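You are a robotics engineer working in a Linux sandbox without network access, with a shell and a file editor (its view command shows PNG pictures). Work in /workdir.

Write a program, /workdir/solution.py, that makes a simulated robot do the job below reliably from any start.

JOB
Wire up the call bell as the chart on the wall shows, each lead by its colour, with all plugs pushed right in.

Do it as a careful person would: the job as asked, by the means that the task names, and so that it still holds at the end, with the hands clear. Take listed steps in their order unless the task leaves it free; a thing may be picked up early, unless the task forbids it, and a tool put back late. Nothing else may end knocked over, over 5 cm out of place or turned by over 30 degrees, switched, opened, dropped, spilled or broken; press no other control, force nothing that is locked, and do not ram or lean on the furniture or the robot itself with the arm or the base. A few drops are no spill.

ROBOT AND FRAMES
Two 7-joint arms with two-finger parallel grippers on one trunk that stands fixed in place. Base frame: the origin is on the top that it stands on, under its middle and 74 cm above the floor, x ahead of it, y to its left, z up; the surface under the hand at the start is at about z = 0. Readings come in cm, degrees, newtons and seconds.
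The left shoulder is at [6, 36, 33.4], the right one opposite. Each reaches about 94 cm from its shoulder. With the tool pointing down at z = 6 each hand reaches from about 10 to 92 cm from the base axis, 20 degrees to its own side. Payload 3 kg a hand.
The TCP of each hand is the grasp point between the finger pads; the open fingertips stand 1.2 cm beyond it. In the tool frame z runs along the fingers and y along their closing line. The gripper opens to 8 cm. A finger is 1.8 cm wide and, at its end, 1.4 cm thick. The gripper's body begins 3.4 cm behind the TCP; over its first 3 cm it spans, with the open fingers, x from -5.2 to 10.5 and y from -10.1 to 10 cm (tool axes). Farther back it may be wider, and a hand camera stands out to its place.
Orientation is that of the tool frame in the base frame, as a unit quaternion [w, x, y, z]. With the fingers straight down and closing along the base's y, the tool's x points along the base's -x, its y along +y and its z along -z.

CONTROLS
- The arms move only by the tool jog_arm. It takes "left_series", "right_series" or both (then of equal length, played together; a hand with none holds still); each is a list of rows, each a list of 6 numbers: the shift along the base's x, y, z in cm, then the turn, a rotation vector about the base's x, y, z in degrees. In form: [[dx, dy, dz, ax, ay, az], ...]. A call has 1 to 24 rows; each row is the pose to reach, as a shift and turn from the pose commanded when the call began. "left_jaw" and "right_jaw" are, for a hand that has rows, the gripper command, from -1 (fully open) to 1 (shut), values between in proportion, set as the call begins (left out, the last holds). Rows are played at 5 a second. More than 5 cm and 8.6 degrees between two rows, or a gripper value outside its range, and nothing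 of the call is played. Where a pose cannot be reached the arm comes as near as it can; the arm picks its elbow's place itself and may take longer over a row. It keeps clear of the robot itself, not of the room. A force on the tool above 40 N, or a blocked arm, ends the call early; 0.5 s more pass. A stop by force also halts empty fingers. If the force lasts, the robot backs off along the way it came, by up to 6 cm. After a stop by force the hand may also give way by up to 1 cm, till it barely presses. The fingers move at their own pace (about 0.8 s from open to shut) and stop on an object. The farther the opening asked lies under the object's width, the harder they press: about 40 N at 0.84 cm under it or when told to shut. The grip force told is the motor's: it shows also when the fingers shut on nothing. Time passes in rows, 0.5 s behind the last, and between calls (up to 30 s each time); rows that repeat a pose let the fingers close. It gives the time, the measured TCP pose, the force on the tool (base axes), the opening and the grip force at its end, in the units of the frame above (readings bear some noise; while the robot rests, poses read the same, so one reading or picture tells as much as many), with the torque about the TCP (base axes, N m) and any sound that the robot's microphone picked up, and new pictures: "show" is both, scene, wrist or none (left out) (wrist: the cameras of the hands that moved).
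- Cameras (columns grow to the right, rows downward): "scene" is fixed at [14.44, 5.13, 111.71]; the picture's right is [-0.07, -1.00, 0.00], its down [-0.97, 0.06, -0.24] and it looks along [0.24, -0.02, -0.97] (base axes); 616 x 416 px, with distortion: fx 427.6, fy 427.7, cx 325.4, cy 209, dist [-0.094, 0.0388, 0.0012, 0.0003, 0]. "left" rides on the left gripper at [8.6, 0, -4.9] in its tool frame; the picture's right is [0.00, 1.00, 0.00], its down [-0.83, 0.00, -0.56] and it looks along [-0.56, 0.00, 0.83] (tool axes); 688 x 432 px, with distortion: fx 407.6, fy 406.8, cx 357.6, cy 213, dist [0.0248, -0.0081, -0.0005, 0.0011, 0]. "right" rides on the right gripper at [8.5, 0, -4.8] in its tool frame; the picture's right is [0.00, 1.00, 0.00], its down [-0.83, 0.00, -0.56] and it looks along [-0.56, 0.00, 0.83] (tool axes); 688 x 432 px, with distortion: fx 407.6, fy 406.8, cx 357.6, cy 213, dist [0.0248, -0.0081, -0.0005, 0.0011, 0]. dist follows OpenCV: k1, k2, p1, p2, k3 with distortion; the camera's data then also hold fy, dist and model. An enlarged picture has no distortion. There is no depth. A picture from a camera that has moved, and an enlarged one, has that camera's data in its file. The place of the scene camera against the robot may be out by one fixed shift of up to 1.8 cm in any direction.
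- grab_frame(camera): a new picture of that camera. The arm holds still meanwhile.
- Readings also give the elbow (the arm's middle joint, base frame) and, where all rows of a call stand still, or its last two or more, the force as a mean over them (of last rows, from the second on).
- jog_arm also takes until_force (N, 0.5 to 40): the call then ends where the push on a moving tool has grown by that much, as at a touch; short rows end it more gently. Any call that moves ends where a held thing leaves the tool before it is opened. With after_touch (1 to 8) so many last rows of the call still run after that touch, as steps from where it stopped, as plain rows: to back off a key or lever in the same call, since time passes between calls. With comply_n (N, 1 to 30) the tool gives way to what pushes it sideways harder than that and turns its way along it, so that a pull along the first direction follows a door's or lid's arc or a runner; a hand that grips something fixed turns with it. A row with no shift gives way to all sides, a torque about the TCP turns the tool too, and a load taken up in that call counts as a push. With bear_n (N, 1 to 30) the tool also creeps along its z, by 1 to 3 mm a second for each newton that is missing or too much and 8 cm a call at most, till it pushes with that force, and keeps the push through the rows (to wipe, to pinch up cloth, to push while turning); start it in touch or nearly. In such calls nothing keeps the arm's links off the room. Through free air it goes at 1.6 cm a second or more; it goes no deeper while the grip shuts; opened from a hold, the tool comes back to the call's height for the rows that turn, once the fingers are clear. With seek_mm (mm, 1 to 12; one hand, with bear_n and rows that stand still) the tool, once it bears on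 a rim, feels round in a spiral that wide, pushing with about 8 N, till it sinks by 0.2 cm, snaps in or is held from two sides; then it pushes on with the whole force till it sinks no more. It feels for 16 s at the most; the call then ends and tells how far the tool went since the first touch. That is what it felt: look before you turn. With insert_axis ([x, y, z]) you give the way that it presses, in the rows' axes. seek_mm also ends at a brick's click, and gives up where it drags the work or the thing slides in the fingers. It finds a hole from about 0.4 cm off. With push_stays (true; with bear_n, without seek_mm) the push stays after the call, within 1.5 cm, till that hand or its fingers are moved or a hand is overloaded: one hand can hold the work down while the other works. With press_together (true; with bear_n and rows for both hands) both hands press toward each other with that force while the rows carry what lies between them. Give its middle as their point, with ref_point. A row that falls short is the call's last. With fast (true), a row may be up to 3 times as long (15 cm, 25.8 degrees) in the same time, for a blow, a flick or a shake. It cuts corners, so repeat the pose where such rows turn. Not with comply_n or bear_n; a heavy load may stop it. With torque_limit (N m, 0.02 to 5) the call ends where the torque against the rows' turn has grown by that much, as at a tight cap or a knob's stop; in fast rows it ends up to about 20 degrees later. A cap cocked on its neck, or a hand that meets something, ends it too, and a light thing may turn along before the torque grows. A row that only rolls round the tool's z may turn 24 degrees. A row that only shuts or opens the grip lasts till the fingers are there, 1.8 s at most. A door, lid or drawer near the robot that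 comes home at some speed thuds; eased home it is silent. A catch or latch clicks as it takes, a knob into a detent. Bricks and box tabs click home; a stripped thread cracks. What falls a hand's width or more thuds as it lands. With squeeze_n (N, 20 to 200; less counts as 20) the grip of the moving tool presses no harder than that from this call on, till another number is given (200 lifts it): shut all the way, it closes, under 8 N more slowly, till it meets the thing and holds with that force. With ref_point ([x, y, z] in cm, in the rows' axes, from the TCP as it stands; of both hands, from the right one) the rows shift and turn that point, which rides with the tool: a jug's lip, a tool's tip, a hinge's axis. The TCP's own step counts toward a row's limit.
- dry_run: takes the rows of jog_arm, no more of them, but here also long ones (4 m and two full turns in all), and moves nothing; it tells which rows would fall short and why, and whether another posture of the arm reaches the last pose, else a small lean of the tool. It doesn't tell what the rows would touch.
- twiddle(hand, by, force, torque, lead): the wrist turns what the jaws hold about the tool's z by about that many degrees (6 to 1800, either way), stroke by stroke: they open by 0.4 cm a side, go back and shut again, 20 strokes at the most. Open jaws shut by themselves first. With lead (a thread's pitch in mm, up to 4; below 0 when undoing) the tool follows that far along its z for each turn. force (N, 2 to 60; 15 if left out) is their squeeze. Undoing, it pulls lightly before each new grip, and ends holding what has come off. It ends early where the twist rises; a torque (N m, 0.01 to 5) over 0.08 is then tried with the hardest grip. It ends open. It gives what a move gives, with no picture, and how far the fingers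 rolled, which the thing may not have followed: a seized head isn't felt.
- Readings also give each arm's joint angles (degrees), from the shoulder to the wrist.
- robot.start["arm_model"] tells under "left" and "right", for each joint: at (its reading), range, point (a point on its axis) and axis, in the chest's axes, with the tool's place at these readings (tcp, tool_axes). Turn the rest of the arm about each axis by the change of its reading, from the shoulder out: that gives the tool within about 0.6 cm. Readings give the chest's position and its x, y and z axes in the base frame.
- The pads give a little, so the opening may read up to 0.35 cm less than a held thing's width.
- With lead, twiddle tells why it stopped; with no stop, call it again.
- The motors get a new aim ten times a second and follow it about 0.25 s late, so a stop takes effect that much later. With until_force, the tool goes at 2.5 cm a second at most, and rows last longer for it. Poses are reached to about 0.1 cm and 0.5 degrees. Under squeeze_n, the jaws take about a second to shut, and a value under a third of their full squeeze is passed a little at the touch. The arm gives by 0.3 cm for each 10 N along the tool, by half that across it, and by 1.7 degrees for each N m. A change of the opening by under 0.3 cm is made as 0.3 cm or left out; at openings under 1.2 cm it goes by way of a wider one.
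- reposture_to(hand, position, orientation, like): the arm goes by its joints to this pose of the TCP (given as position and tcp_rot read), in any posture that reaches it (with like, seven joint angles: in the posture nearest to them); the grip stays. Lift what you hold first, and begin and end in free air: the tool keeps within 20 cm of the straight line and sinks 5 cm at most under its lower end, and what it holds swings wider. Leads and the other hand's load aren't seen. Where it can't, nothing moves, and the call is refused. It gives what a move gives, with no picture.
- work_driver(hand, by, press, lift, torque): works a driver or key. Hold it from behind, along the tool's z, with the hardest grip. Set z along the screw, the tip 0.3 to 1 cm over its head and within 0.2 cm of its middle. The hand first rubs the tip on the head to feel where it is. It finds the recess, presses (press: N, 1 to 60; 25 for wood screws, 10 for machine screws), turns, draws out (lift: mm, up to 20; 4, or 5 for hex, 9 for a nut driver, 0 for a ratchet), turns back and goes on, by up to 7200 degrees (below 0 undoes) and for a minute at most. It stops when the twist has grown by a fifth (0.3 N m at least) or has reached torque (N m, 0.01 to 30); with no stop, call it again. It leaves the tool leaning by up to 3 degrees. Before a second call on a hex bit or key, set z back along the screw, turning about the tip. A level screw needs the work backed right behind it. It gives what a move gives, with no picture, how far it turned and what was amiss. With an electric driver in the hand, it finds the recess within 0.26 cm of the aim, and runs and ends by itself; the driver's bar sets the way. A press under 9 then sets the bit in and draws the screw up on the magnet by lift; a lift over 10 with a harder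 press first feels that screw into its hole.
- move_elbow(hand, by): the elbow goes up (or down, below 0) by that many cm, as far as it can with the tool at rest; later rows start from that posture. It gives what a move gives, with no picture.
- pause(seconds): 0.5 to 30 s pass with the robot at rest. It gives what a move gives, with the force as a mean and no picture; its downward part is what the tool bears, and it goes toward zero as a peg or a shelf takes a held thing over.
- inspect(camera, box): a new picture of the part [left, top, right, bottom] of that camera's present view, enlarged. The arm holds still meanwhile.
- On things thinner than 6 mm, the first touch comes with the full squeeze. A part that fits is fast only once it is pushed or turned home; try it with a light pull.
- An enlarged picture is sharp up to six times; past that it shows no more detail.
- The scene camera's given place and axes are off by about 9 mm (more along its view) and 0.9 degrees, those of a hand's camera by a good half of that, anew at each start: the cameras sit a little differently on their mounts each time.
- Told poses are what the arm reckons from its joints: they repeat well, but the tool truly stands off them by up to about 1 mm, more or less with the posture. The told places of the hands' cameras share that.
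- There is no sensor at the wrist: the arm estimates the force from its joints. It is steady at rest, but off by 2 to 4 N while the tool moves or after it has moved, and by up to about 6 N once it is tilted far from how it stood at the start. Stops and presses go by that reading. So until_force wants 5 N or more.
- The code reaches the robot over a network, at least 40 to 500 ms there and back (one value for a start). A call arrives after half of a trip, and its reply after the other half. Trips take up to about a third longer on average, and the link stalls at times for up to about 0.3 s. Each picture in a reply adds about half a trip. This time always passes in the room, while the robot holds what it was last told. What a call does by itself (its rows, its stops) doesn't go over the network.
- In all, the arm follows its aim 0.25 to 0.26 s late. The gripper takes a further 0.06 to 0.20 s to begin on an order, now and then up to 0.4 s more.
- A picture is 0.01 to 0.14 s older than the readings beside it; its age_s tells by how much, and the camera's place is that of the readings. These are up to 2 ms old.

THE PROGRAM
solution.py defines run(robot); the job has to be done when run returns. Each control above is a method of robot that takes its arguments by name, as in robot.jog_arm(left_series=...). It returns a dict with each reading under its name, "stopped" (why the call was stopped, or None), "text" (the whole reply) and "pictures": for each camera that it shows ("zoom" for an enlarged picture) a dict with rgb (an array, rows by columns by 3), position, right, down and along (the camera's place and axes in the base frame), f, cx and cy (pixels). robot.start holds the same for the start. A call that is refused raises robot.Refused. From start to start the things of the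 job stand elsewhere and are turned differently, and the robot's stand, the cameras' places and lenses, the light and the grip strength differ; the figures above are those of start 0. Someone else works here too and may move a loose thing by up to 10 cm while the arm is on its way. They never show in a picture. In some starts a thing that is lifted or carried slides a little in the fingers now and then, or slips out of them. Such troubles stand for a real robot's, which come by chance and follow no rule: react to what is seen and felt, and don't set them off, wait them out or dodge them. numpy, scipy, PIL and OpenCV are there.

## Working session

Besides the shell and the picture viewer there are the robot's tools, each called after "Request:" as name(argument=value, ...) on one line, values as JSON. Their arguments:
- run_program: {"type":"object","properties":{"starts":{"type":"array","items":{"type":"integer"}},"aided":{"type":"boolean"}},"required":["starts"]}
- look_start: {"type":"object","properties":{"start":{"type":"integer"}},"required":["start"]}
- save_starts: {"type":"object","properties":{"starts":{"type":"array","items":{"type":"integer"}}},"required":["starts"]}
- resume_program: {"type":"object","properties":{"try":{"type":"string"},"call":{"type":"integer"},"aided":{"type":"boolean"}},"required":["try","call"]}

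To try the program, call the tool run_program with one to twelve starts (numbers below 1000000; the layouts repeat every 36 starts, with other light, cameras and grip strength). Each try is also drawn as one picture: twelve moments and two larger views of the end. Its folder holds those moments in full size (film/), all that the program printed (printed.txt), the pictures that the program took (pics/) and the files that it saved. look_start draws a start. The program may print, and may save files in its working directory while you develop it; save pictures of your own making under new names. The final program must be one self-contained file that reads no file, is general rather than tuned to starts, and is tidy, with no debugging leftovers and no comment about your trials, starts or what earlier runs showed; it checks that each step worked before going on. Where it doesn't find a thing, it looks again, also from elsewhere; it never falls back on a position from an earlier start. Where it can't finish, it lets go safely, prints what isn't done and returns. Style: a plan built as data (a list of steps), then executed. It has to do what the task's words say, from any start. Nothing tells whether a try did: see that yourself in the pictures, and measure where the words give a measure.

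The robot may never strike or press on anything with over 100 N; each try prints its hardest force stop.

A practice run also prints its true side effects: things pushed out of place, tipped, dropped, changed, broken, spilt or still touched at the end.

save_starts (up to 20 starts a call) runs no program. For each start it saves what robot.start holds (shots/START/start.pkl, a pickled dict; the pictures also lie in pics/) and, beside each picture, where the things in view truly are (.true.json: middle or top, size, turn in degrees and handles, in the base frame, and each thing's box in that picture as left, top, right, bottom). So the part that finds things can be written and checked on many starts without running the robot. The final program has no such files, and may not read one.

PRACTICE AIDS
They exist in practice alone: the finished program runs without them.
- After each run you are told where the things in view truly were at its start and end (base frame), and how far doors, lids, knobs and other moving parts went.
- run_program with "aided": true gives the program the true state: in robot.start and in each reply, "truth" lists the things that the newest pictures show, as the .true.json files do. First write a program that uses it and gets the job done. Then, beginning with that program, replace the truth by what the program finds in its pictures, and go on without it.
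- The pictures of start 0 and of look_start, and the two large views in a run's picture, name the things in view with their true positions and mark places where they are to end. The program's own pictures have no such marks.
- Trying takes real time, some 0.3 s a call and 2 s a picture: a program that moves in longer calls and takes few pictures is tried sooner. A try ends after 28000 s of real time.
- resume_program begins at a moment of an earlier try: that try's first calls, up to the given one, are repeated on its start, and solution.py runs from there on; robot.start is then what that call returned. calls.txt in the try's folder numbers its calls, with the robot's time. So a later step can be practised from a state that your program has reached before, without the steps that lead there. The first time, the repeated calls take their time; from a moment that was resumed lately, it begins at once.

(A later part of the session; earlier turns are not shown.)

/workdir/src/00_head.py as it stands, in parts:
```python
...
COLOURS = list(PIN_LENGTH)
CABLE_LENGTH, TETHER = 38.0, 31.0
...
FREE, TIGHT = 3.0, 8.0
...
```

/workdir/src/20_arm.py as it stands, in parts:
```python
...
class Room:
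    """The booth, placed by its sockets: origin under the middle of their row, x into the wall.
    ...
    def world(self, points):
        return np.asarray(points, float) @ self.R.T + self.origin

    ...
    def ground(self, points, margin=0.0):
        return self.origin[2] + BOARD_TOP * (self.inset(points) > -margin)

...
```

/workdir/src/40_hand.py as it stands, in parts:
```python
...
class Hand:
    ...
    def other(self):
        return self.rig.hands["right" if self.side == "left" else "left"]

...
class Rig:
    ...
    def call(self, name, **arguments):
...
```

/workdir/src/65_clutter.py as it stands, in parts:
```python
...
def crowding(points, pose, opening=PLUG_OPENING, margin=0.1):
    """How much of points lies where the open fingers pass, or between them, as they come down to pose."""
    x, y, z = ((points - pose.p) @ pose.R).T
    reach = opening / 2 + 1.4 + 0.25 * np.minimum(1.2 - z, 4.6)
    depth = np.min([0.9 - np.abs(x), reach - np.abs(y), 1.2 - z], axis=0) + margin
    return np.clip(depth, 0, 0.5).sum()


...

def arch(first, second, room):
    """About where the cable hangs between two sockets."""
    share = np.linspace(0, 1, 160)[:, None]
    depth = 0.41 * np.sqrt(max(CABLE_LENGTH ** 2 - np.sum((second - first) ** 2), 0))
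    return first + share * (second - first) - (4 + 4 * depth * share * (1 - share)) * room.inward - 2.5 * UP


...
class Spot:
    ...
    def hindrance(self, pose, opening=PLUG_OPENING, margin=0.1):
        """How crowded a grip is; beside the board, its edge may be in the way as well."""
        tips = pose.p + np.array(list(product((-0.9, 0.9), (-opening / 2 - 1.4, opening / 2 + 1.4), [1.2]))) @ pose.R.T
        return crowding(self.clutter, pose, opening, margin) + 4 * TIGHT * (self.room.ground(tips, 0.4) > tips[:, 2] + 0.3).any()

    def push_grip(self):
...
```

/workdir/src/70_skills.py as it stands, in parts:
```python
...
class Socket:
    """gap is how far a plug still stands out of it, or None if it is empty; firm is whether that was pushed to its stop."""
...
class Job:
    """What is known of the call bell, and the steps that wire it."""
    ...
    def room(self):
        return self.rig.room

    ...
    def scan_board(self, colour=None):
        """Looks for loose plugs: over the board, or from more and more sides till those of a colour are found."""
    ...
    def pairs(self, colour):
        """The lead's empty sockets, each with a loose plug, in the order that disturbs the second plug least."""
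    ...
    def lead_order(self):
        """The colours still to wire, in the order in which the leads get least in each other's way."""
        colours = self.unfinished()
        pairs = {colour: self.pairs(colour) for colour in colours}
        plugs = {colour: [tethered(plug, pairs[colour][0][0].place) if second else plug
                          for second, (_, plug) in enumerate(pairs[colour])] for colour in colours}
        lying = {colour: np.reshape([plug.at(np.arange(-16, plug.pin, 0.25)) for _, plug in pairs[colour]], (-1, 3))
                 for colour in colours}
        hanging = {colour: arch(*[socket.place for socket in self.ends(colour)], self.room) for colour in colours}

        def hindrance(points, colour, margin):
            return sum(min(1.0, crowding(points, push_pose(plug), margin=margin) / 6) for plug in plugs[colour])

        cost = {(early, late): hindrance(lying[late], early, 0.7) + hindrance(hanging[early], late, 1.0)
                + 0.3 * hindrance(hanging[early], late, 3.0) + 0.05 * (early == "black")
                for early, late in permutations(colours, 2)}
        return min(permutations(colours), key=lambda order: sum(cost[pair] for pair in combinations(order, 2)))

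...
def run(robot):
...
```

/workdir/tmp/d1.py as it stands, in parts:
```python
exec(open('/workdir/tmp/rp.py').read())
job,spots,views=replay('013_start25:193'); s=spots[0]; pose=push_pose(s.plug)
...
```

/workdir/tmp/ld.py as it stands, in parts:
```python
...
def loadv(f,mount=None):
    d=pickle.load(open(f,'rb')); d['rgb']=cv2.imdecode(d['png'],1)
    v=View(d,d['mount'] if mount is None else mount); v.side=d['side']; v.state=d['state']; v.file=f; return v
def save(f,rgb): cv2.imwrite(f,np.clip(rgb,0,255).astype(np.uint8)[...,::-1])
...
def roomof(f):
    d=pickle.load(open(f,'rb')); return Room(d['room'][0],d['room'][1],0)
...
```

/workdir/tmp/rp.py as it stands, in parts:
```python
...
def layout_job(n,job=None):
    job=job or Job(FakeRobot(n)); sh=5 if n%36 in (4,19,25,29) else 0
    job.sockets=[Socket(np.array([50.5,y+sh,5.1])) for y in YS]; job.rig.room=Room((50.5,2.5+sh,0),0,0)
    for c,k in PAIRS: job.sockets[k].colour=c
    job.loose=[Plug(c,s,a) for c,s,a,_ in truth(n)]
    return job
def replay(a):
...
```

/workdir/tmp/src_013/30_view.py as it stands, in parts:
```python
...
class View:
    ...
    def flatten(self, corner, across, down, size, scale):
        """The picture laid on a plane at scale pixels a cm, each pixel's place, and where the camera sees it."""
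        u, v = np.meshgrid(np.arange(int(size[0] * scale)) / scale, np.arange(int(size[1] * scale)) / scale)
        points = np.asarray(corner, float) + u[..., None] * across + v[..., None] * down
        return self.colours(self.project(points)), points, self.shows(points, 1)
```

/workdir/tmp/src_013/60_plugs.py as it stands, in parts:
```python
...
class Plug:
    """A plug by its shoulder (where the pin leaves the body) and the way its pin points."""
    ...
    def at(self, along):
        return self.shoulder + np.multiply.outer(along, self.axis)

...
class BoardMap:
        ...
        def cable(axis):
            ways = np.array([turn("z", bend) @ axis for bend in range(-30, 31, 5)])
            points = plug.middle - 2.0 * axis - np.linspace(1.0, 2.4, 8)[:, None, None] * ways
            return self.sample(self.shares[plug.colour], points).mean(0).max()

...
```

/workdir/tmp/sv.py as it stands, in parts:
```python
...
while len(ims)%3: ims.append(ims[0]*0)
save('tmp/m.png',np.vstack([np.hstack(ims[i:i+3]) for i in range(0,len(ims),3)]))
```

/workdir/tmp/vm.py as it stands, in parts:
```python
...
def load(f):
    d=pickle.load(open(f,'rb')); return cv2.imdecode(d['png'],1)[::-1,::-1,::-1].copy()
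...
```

```bash
cd /workdir; cat tmp/sv.py | head -30; cat > tmp/cv.py <<'EOF'
exec(open('/workdir/tmp/rp.py').read())
COL={'black':(0,0,0),'red':(255,0,0),'green':(0,160,0),'blue':(0,0,255),'yellow':(220,200,0)}
for a in sys.argv[1:2]:
    k=0
    if a.endswith('+'): a,k=a[:-1],1
    job,spots,views=replay(a); s=spots[k]; m=s.plug.middle; S=14
    top=np.full((432,432,3),255,np.uint8); side=top.copy()
    P=lambda p:(int(216-(p[1]-m[1])*S),int(216-(p[0]-m[0])*S)); Q=lambda p:(P(p)[0],int(400-p[2]*S*3))
    cl={tuple(p) for p in s.clutter}
    for p,c in zip(s.scene.points,s.scene.colours):
        col=COL[c] if tuple(p) in cl else (255,170,255)
        if p[2]<3.5: cv2.circle(top,P(p),1,col,-1)
        if abs(p[0]-m[0])<3: cv2.circle(side,Q(p),1,col,-1)
    for p in s.cable: cv2.circle(top,P(p),3,(0,200,200),-1); cv2.circle(side,Q(p),3,(0,200,200),-1)
    row2=np.hstack([cv2.resize(v.rgb,(458,288)) for v in views]); row1=np.hstack([top,side]); row1=np.pad(row1,((0,0),(0,row2.shape[1]-row1.shape[1]),(0,0)))
    save('tmp/m.png',np.vstack([row1,row2]))
EOF
python3 tmp/cv.py 013_start2:320
```

```text
# usage: sv.py run:call ...   top view laid flat with clutter (dots by height) and finger zone
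exec(open('/workdir/tmp/ld.py').read())
ims=[]
for a in sys.argv[1:]:
    r,n=a.split(':'); n=int(n); r=glob.glob(f'runs/{r}')[0]
    fs=[f for f in sorted(glob.glob(r+'/v*_study.pkl')) if int(os.path.basename(f)[1:5])<=n][-3:]
    s=pickle.load(open(f'{r}/s{n:04d}.pk','rb')); plug=Plug(*s['plug']); v=loadv(fs[0]); room=roomof(fs[0])
    S=16; c=np.r_[plug.middle[:2]+[11,13],1.3]
    im,pts,seen=v.flatten(c,np.array([0,-1,0.]),np.array([-1,0,0.]),(26,22),S); im=np.ascontiguousarray(np.clip(im*1.25,0,255)*seen[...,None]).astype(np.uint8)
    px=lambda p:(int((c[1]-p[1])*S),int((c[0]-p[0])*S))
    cl=s['clutter'].astype(float)
    for p in cl[np.argsort(cl[:,2])]:
        cv2.circle(im,px(p),1,(255,255,255) if p[2]<1.4 else (0,255,255) if p[2]<2.6 else (255,0,255),-1)
    for p in s['cable']: cv2.circle(im,px(p),3,(255,128,0),1)
    g=push_pose(plug)
    for z in (1.2,-3):
        cv2.polylines(im,[np.array([px(g.p+g.R@[x,y*(2.55+0.25*(1.2-z)),z]) for x,y in((-.9,-1),(-.9,1),(.9,1),(.9,-1))])],True,(0,0,0),1)
    cv2.putText(im,a,(4,14),0,0.5,(255,255,255),1); ims.append(im)
while len(ims)%3: ims.append(ims[0]*0)
save('tmp/m.png',np.vstack([np.hstack(ims[i:i+3]) for i in range(0,len(ims),3)]))
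```

View /workdir/tmp/m.png

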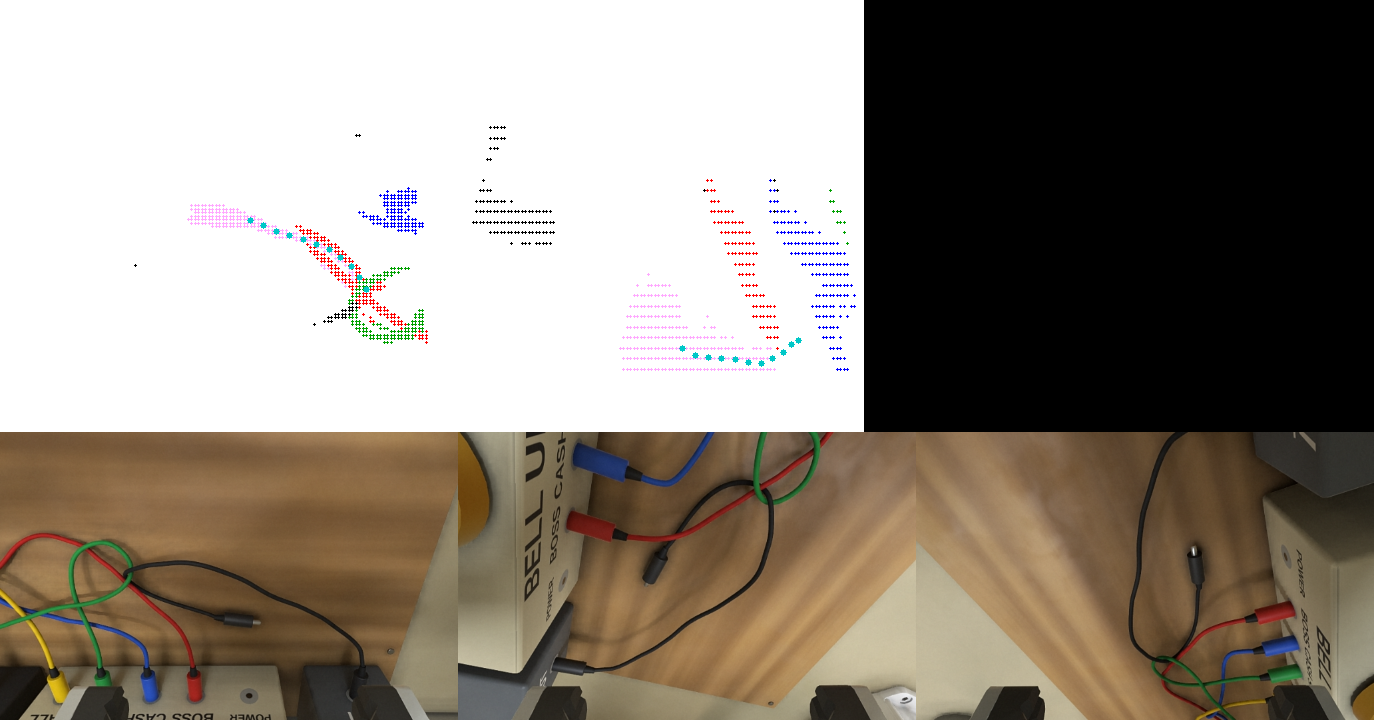

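```bash
cd /workdir; cat > tmp/fl.py <<'EOF'
exec(open('/workdir/tmp/rp.py').read())
ims=[]
for r in sys.argv[1:]:
    fs=sorted(glob.glob(f'runs/{r}/v*scan_board.pkl'))[:2]; room=roomof(fs[0]); acc=None
    for f in fs:
        v=loadv(f); im,pts,seen=v.flatten(room.world([-2,36,.8]),-room.left,-room.inward,(72,42),9.5)
        w=(seen*(1e-3+np.exp(-(np.linalg.norm(pts[...,:2]-v.eye[:2],axis=-1)/12)**2)))
        if acc is None: acc,W=im*seen[...,None],w
        else: acc=np.where((w>W)[...,None],im,acc)
    im=np.ascontiguousarray(np.clip(acc*1.2,0,255)).astype(np.uint8); cv2.putText(im,r,(4,14),0,0.5,(255,255,255),1); ims.append(im)
while len(ims)%2: ims.append(ims[0]*0)
save('tmp/m.png',np.vstack([np.hstack(ims[i:i+2]) for i in range(0,len(ims),2)]))
EOF
python3 tmp/fl.py 013_start2 013_start0 013_start5 013_start21 013_start29 013_start19
```

```text
(no output)
```

View /workdir/tmp/m.png

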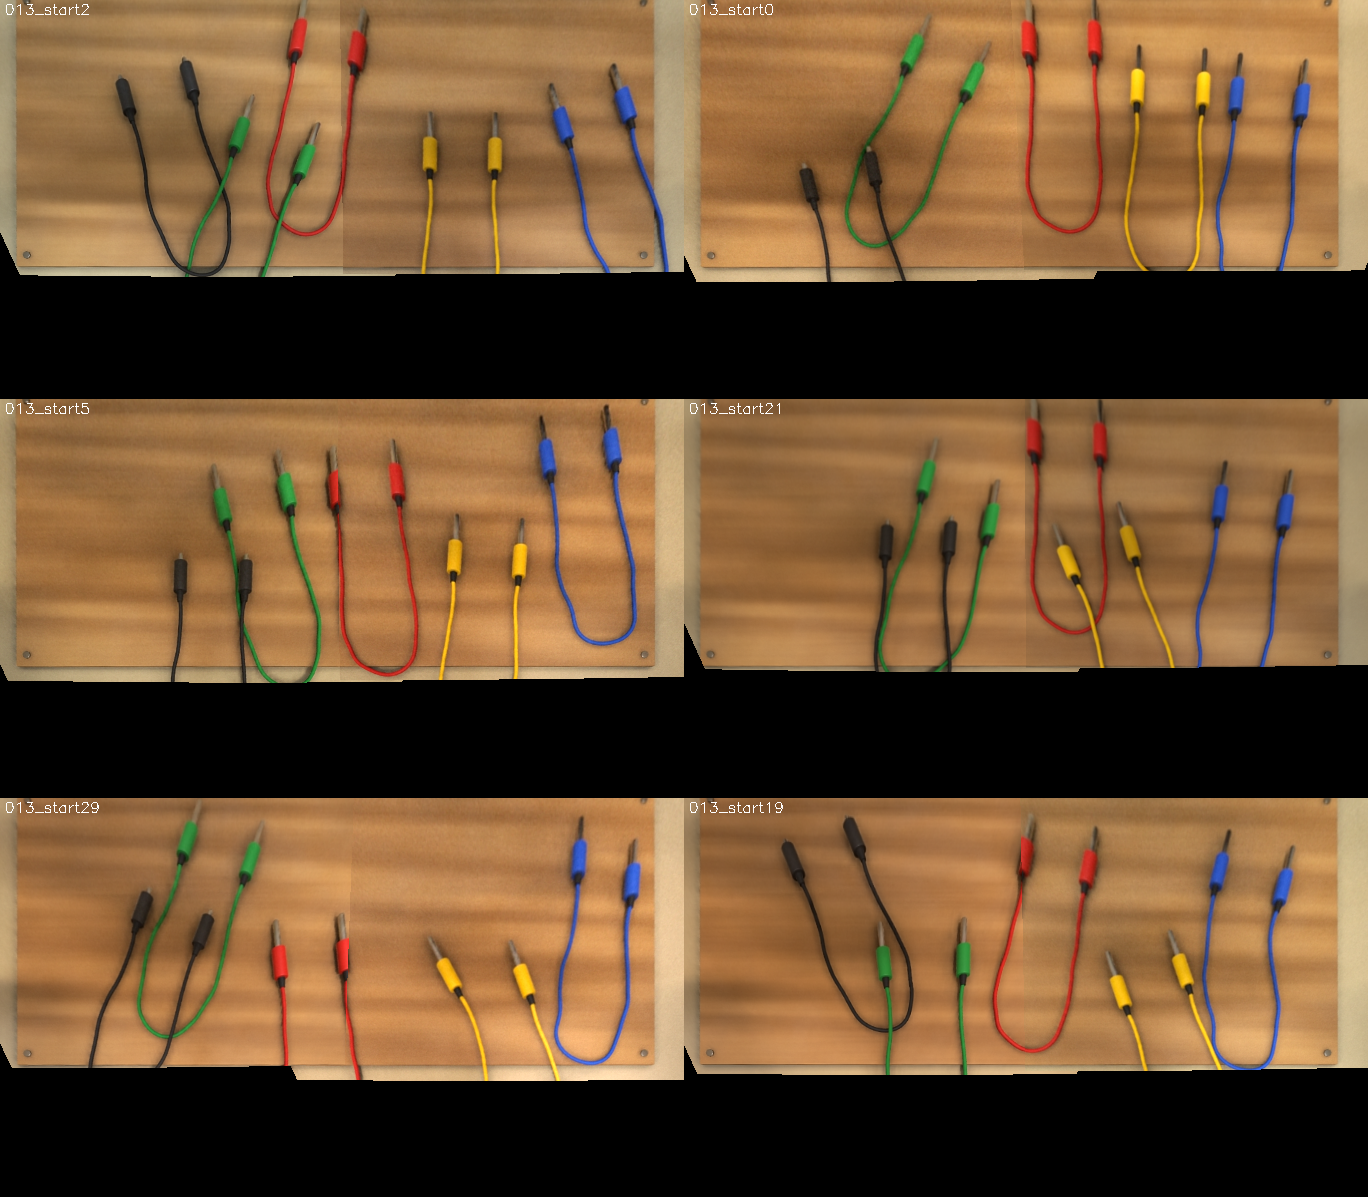

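```bash
cd /workdir; python3 - <<'EOF'
def sub(f, a, b):
    s=open(f).read(); assert s.count(a)==1, (f, a, s.count(a)); open(f,'w').write(s.replace(a,b))
def between(f, a, b, new):
    s=open(f).read(); i=s.index(a); j=s.index(b,i) if b else len(s); open(f,'w').write(s[:i]+new+s[j:])
sub('src/65_clutter.py','''        return crowding(self.clutter, pose, opening, margin) + 4 * TIGHT * (self.room.ground(tips, 0.4) > tips[:, 2] + 0.3).any()
''','''        astride = self.room.ground(tips, 0.4).max() > max(self.room.ground(tips.mean(0)), tips[:, 2].min() + 0.1)
        return crowding(self.clutter, pose, opening, margin) + 4 * TIGHT * astride
''')
f='src/70_skills.py'
sub(f,'''        cost = {(early, late): hindrance(lying[late], early, 0.7) + hindrance(hanging[early], late, 1.0)
                + 0.3 * hindrance(hanging[early], late, 3.0) + 0.05 * (early == "black")
''','''        def dragging(early, late):
            """Of two leads that cross, the one farther back mostly lies on top; it is drawn in among the other's neighbours."""
            if not len(lying[early]) or not len(lying[late]) or cdist(lying[early], lying[late]).min() > 0.8:
                return 0.0
            middle = hanging[early][:, 1].mean()
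            neighbours = sum(cable[:, 1].min() < middle < cable[:, 1].max() for cable in hanging.values())
            return neighbours * (0.2 if lying[late][:, 0].mean() < lying[early][:, 0].mean() else 0.09)

        cost = {(early, late): hindrance(lying[late], early, 0.7) + hindrance(hanging[early], late, 1.0)
                + 0.3 * hindrance(hanging[early], late, 3.0) + dragging(early, late)
''')
sub(f,"lying = {colour: np.reshape([plug.at(np.arange(-16, plug.pin, 0.25)) for _, plug in pairs[colour]], (-1, 3))\n                 for colour in colours}",
      "lying = {colour: sprawl([plug for _, plug in pairs[colour]]) for colour in colours}")
sub('src/65_clutter.py','''def arch(first, second, room):''','''def sprawl(plugs):
    """About where a lead lies on the board: straight behind each of its loose plugs, and across where the two halves meet."""
    halves = [plug.at(np.arange(-CABLE_LENGTH / 2, plug.pin, 0.25)) for plug in plugs]
    bends = [np.linspace(one[0], other[0], 30) for one, other in combinations(halves, 2)]
    return np.vstack([np.zeros((0, 3))] + halves + bends)


def arch(first, second, room):''')
EOF
cat > tmp/lo.py <<'EOF'
exec(open('/workdir/tmp/rp.py').read())
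job=None
for n in range(36):
    job=layout_job(n,job)
    L={c:sprawl([p for p in job.loose if p.colour==c]) for c in COLOURS}
    ov=[f"{a[:3]}/{b[:3]}" if L[a][:,0].mean()<L[b][:,0].mean() else f"{b[:3]}/{a[:3]}" for a,b in combinations(COLOURS,2) if len(L[a]) and len(L[b]) and cdist(L[a],L[b]).min()<0.8]
    print(n,len(job.loose),' '.join(c[:3] for c in job.lead_order()),ov)
EOF
python3 tmp/lo.py | awk '{printf "%-70s%s", $0, (NR%2? "":"\n")}'
cat > dev/resume.py <<'EOF'


# ---- resume harness
def restore(robot, run, call):
    class Proxy:
        Refused = robot.Refused
        start = pickle.load(open(f'/workdir/shots/{int(run.split("start")[1]) % 36}/start.pkl', 'rb'))
        def __getattr__(self, name): return getattr(robot, name)
    job = Job(Proxy())
    job.rig.call('pause', seconds=0.5)
    s = pickle.load(open(f'/workdir/runs/{run}/s{call:04d}.pk', 'rb'))
    job.rig.room = Room(*s['room'], 0); job.loose = [Plug(*p) for p in s['loose']]
    for d in s['sockets']:
        k = Socket(d['place']); vars(k).update(d); k.firm = k.filled; job.sockets.append(k)
    for h, m in zip(job.hands, s['mounts']): h.mount = m; h.aim = h.pose
    return job
EOF
```

```text
0 10 red yel gre bla blu ['bla/gre']                                  1 10 yel gre bla red blu ['red/yel']                                  
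2 10 bla red blu yel gre ['gre/bla', 'gre/red']                       3 10 bla yel red gre blu ['blu/yel']                                  
4 10 bla red yel gre blu ['gre/bla', 'red/yel']                       5 10 red gre bla blu yel ['bla/gre']                                  
6 10 bla yel red gre blu ['bla/gre', 'red/yel', 'blu/yel']            7 10 bla red yel gre blu []                                           
8 10 bla red yel gre blu []                                           9 9 red blu yel gre bla []                                            
10 10 red blu yel gre bla []                                          11 10 bla yel red gre blu []                                          
12 10 yel red gre bla blu ['bla/gre']                                 13 10 bla red gre blu yel []                                          
14 10 bla red gre blu yel ['yel/blu']                                 15 10 bla yel red gre blu ['red/gre']                                 
16 10 bla yel red gre blu []                                          17 10 red yel bla gre blu ['gre/bla', 'gre/red']                      
18 10 red blu bla yel gre ['bla/gre', 'gre/red']                      19 10 bla red gre blu yel ['gre/bla', 'yel/blu']                      
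20 10 bla red gre blu yel ['yel/red']                                 21 10 red blu yel gre bla ['bla/gre', 'yel/red']                      
22 10 yel red gre bla blu ['yel/red']                                 23 10 bla red blu yel gre ['gre/red', 'yel/blu']                      
24 10 yel red gre bla blu ['bla/gre', 'blu/yel']                      25 6 red gre bla blu yel ['bla/gre']                                  
26 10 bla red gre blu yel ['bla/gre', 'yel/blu']                      27 10 bla yel red gre blu ['red/yel']                                 
28 10 red blu bla yel gre ['bla/gre', 'gre/red', 'yel/blu']           29 10 gre bla red blu yel ['bla/gre']                                 
30 10 yel red gre bla blu ['bla/red', 'gre/red', 'blu/yel']           31 10 red yel gre bla blu []                                          
32 10 bla red gre blu yel ['yel/blu']                                 33 10 red blu yel gre bla []                                          
34 10 bla red yel gre blu []                                          35 10 bla red gre blu yel []                                          
```

```bash
cd /workdir && ls && wc -l src/*.py && cat mk.sh && cat src/00_head.py
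```

```text
dev
log.txt
mk.sh
pics
runs
shots
solution.py
src
start0
tmp
   52 src/00_head.py
   48 src/10_geom.py
  128 src/20_arm.py
   51 src/30_view.py
  213 src/40_hand.py
   89 src/50_sockets.py
   70 src/55_chart.py
  177 src/60_plugs.py
  225 src/65_clutter.py
  498 src/70_skills.py
 1551 total
#!/bin/bash
cd /workdir
if [ "$1" = final ]; then cat src/*.py | grep -vE '^\s*(note|keep|peek|finale)\(' > solution.py
else cat src/*.py dev/rec.py > solution.py; fi
python3 -c "import ast;ast.parse(open('solution.py').read())"; wc -l solution.py
from collections import Counter, namedtuple
from contextlib import suppress
from heapq import heappop, heappush
from itertools import combinations, cycle, permutations, product

import cv2
import numpy as np
from scipy.ndimage import map_coordinates
from scipy.optimize import least_squares
from scipy.spatial.distance import cdist
from scipy.spatial.transform import Rotation

UP = np.array([0.0, 0.0, 1.0])
CAMERA_PLACE = np.array([8.6, 0.0, -4.9])
CAMERA_AXIS = np.array([-0.5616, 0.0, 0.8274])
ELBOW_UP = np.array([0.0, -10.0, 0.0, 140.0, 0.0, 50.0, 0.0])
HAND_BALLS = np.array([[0, y, -6.8, 3.4] for y in (-7.5, -2.5, 2.5, 7.5)]
                      + [[9.2, 0, -6.0, 1.8], [-4.0, 0, -6.2, 2.5], [0, 4.5, -0.5, 1.7], [0, -4.5, -0.5, 1.7]])
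WALL_BEHIND, WALL_LEFT, WALL_RIGHT, BOXES_TOP = 8.5, 52.0, -59.5, 14.6
MAST = np.array([[1, 0, 6, 8], [-2, 0, 20, 5], [-5, 0, 32, 5], [-8, 0, 44, 5], [-11, 0, 56, 5], [-14, 0, 68, 6], [-15, 0, 85, 13]])
LINK_BALLS = 10
ELBOW_INWARD = 88.0
HAND_BOXES = np.array([[[-2.2, -10.2, -10.0], [2.2, 10.2, -3.4]], [[-5.2, -1.8, -8.0], [0.0, 1.8, -4.5]],
                       [[0.0, -2.3, -9.0], [9.6, 2.3, -4.7]]])
SURVEY_VIEWS = [(14, 34, 0, 0), (16, 28, 35, 10), (8, 28, -30, 10), (2, 21, 0, 25), (20, 21, 0, 25)]
SCAN_VIEWS = [(15, 34, 0, 0), (-15, 34, 0, 0), (0, 44, 0, -16), (28, 36, 25, -8), (-28, 36, -25, -8), (10, 28, -30, 0),
              (-10, 28, 30, 0)]
GUARD = 8.0
PLUG_OPENING, CABLE_OPENING, THIN = 2.3, 1.5, 0.08
PUSH_TILT, BODY_HOLD, BOOT_HOLD = 24.0, np.array([-2.7, 0.0, 0.87]), np.array([-4.5, 0.0, 0.47])
RING_RADIUS, SOCKET_HEIGHT = 0.92, 5.1
BOARD_TOP, WOOD = 0.6, np.array([145.0, 100.0, 60.0])
BODY_LENGTH, BODY_RADIUS = 3.0, 0.7
FINGERTIPS = np.array([0.0, 2.75, 9.2])
PIN_LENGTH = {"black": 1.0, "red": 3.0, "green": 3.0, "blue": 3.0, "yellow": 3.0}
COLOURS = list(PIN_LENGTH)
CABLE_LENGTH, TETHER = 38.0, 31.0
WAYPOINTS = [(34, 0, 32), (30, 16, 36), (30, -16, 36), (24, 0, 46)]
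SIDE_VIEWS = [(110, 0), (135, 0), (90, 0), (65, 0), (42, 10), (42, 0), (28, 5), (15, 10), (5, 15)]
HOME_GAP = 0.3
FREE, TIGHT = 3.0, 8.0
CLEAR_HEIGHT = 21.0
SHAKES = [(2.4, 0, 0), (2.4, 0, 3), (4.0, -35, 3), (4.0, 35, 3), (4.0, -35, 0), (4.0, 35, 0), (2.4, 0, -3)]
CROSSING = 4.0
LEEWAY = np.array([10, 3, 3, 3, 3, 3, 3, 15])
ARM_GIVE, FULL_PUSH = 0.015, 38.0
BOARD_FRONT, BOARD_LEFT, BOARD_RIGHT = -30.5, 35.5, -33.5
CABLE_GRIPS = [(0, 1.5), (28, 2.3), (-28, 2.3), (52, 3.9), (-52, 3.9), (68, 6.4), (-68, 6.4)]
CHART_INKS = {"black": (0.25, 0.25, 0.25), "red": (0.9, 0.2, 0.2), "green": (0.2, 0.65, 0.3), "blue": (0.2, 0.4, 0.95),
              "yellow": (1.0, 0.85, 0.2)}
CHART_VIEWS = [(-3, 33, 40), (2, 33, 44), (-8, 33, 44), (-3, 30, 36), (-3, 38, 46)]
TRIES, ROUNDS, PATIENCE = 3, (TIGHT, 2.5 * TIGHT, 6 * TIGHT), 6000.0
```

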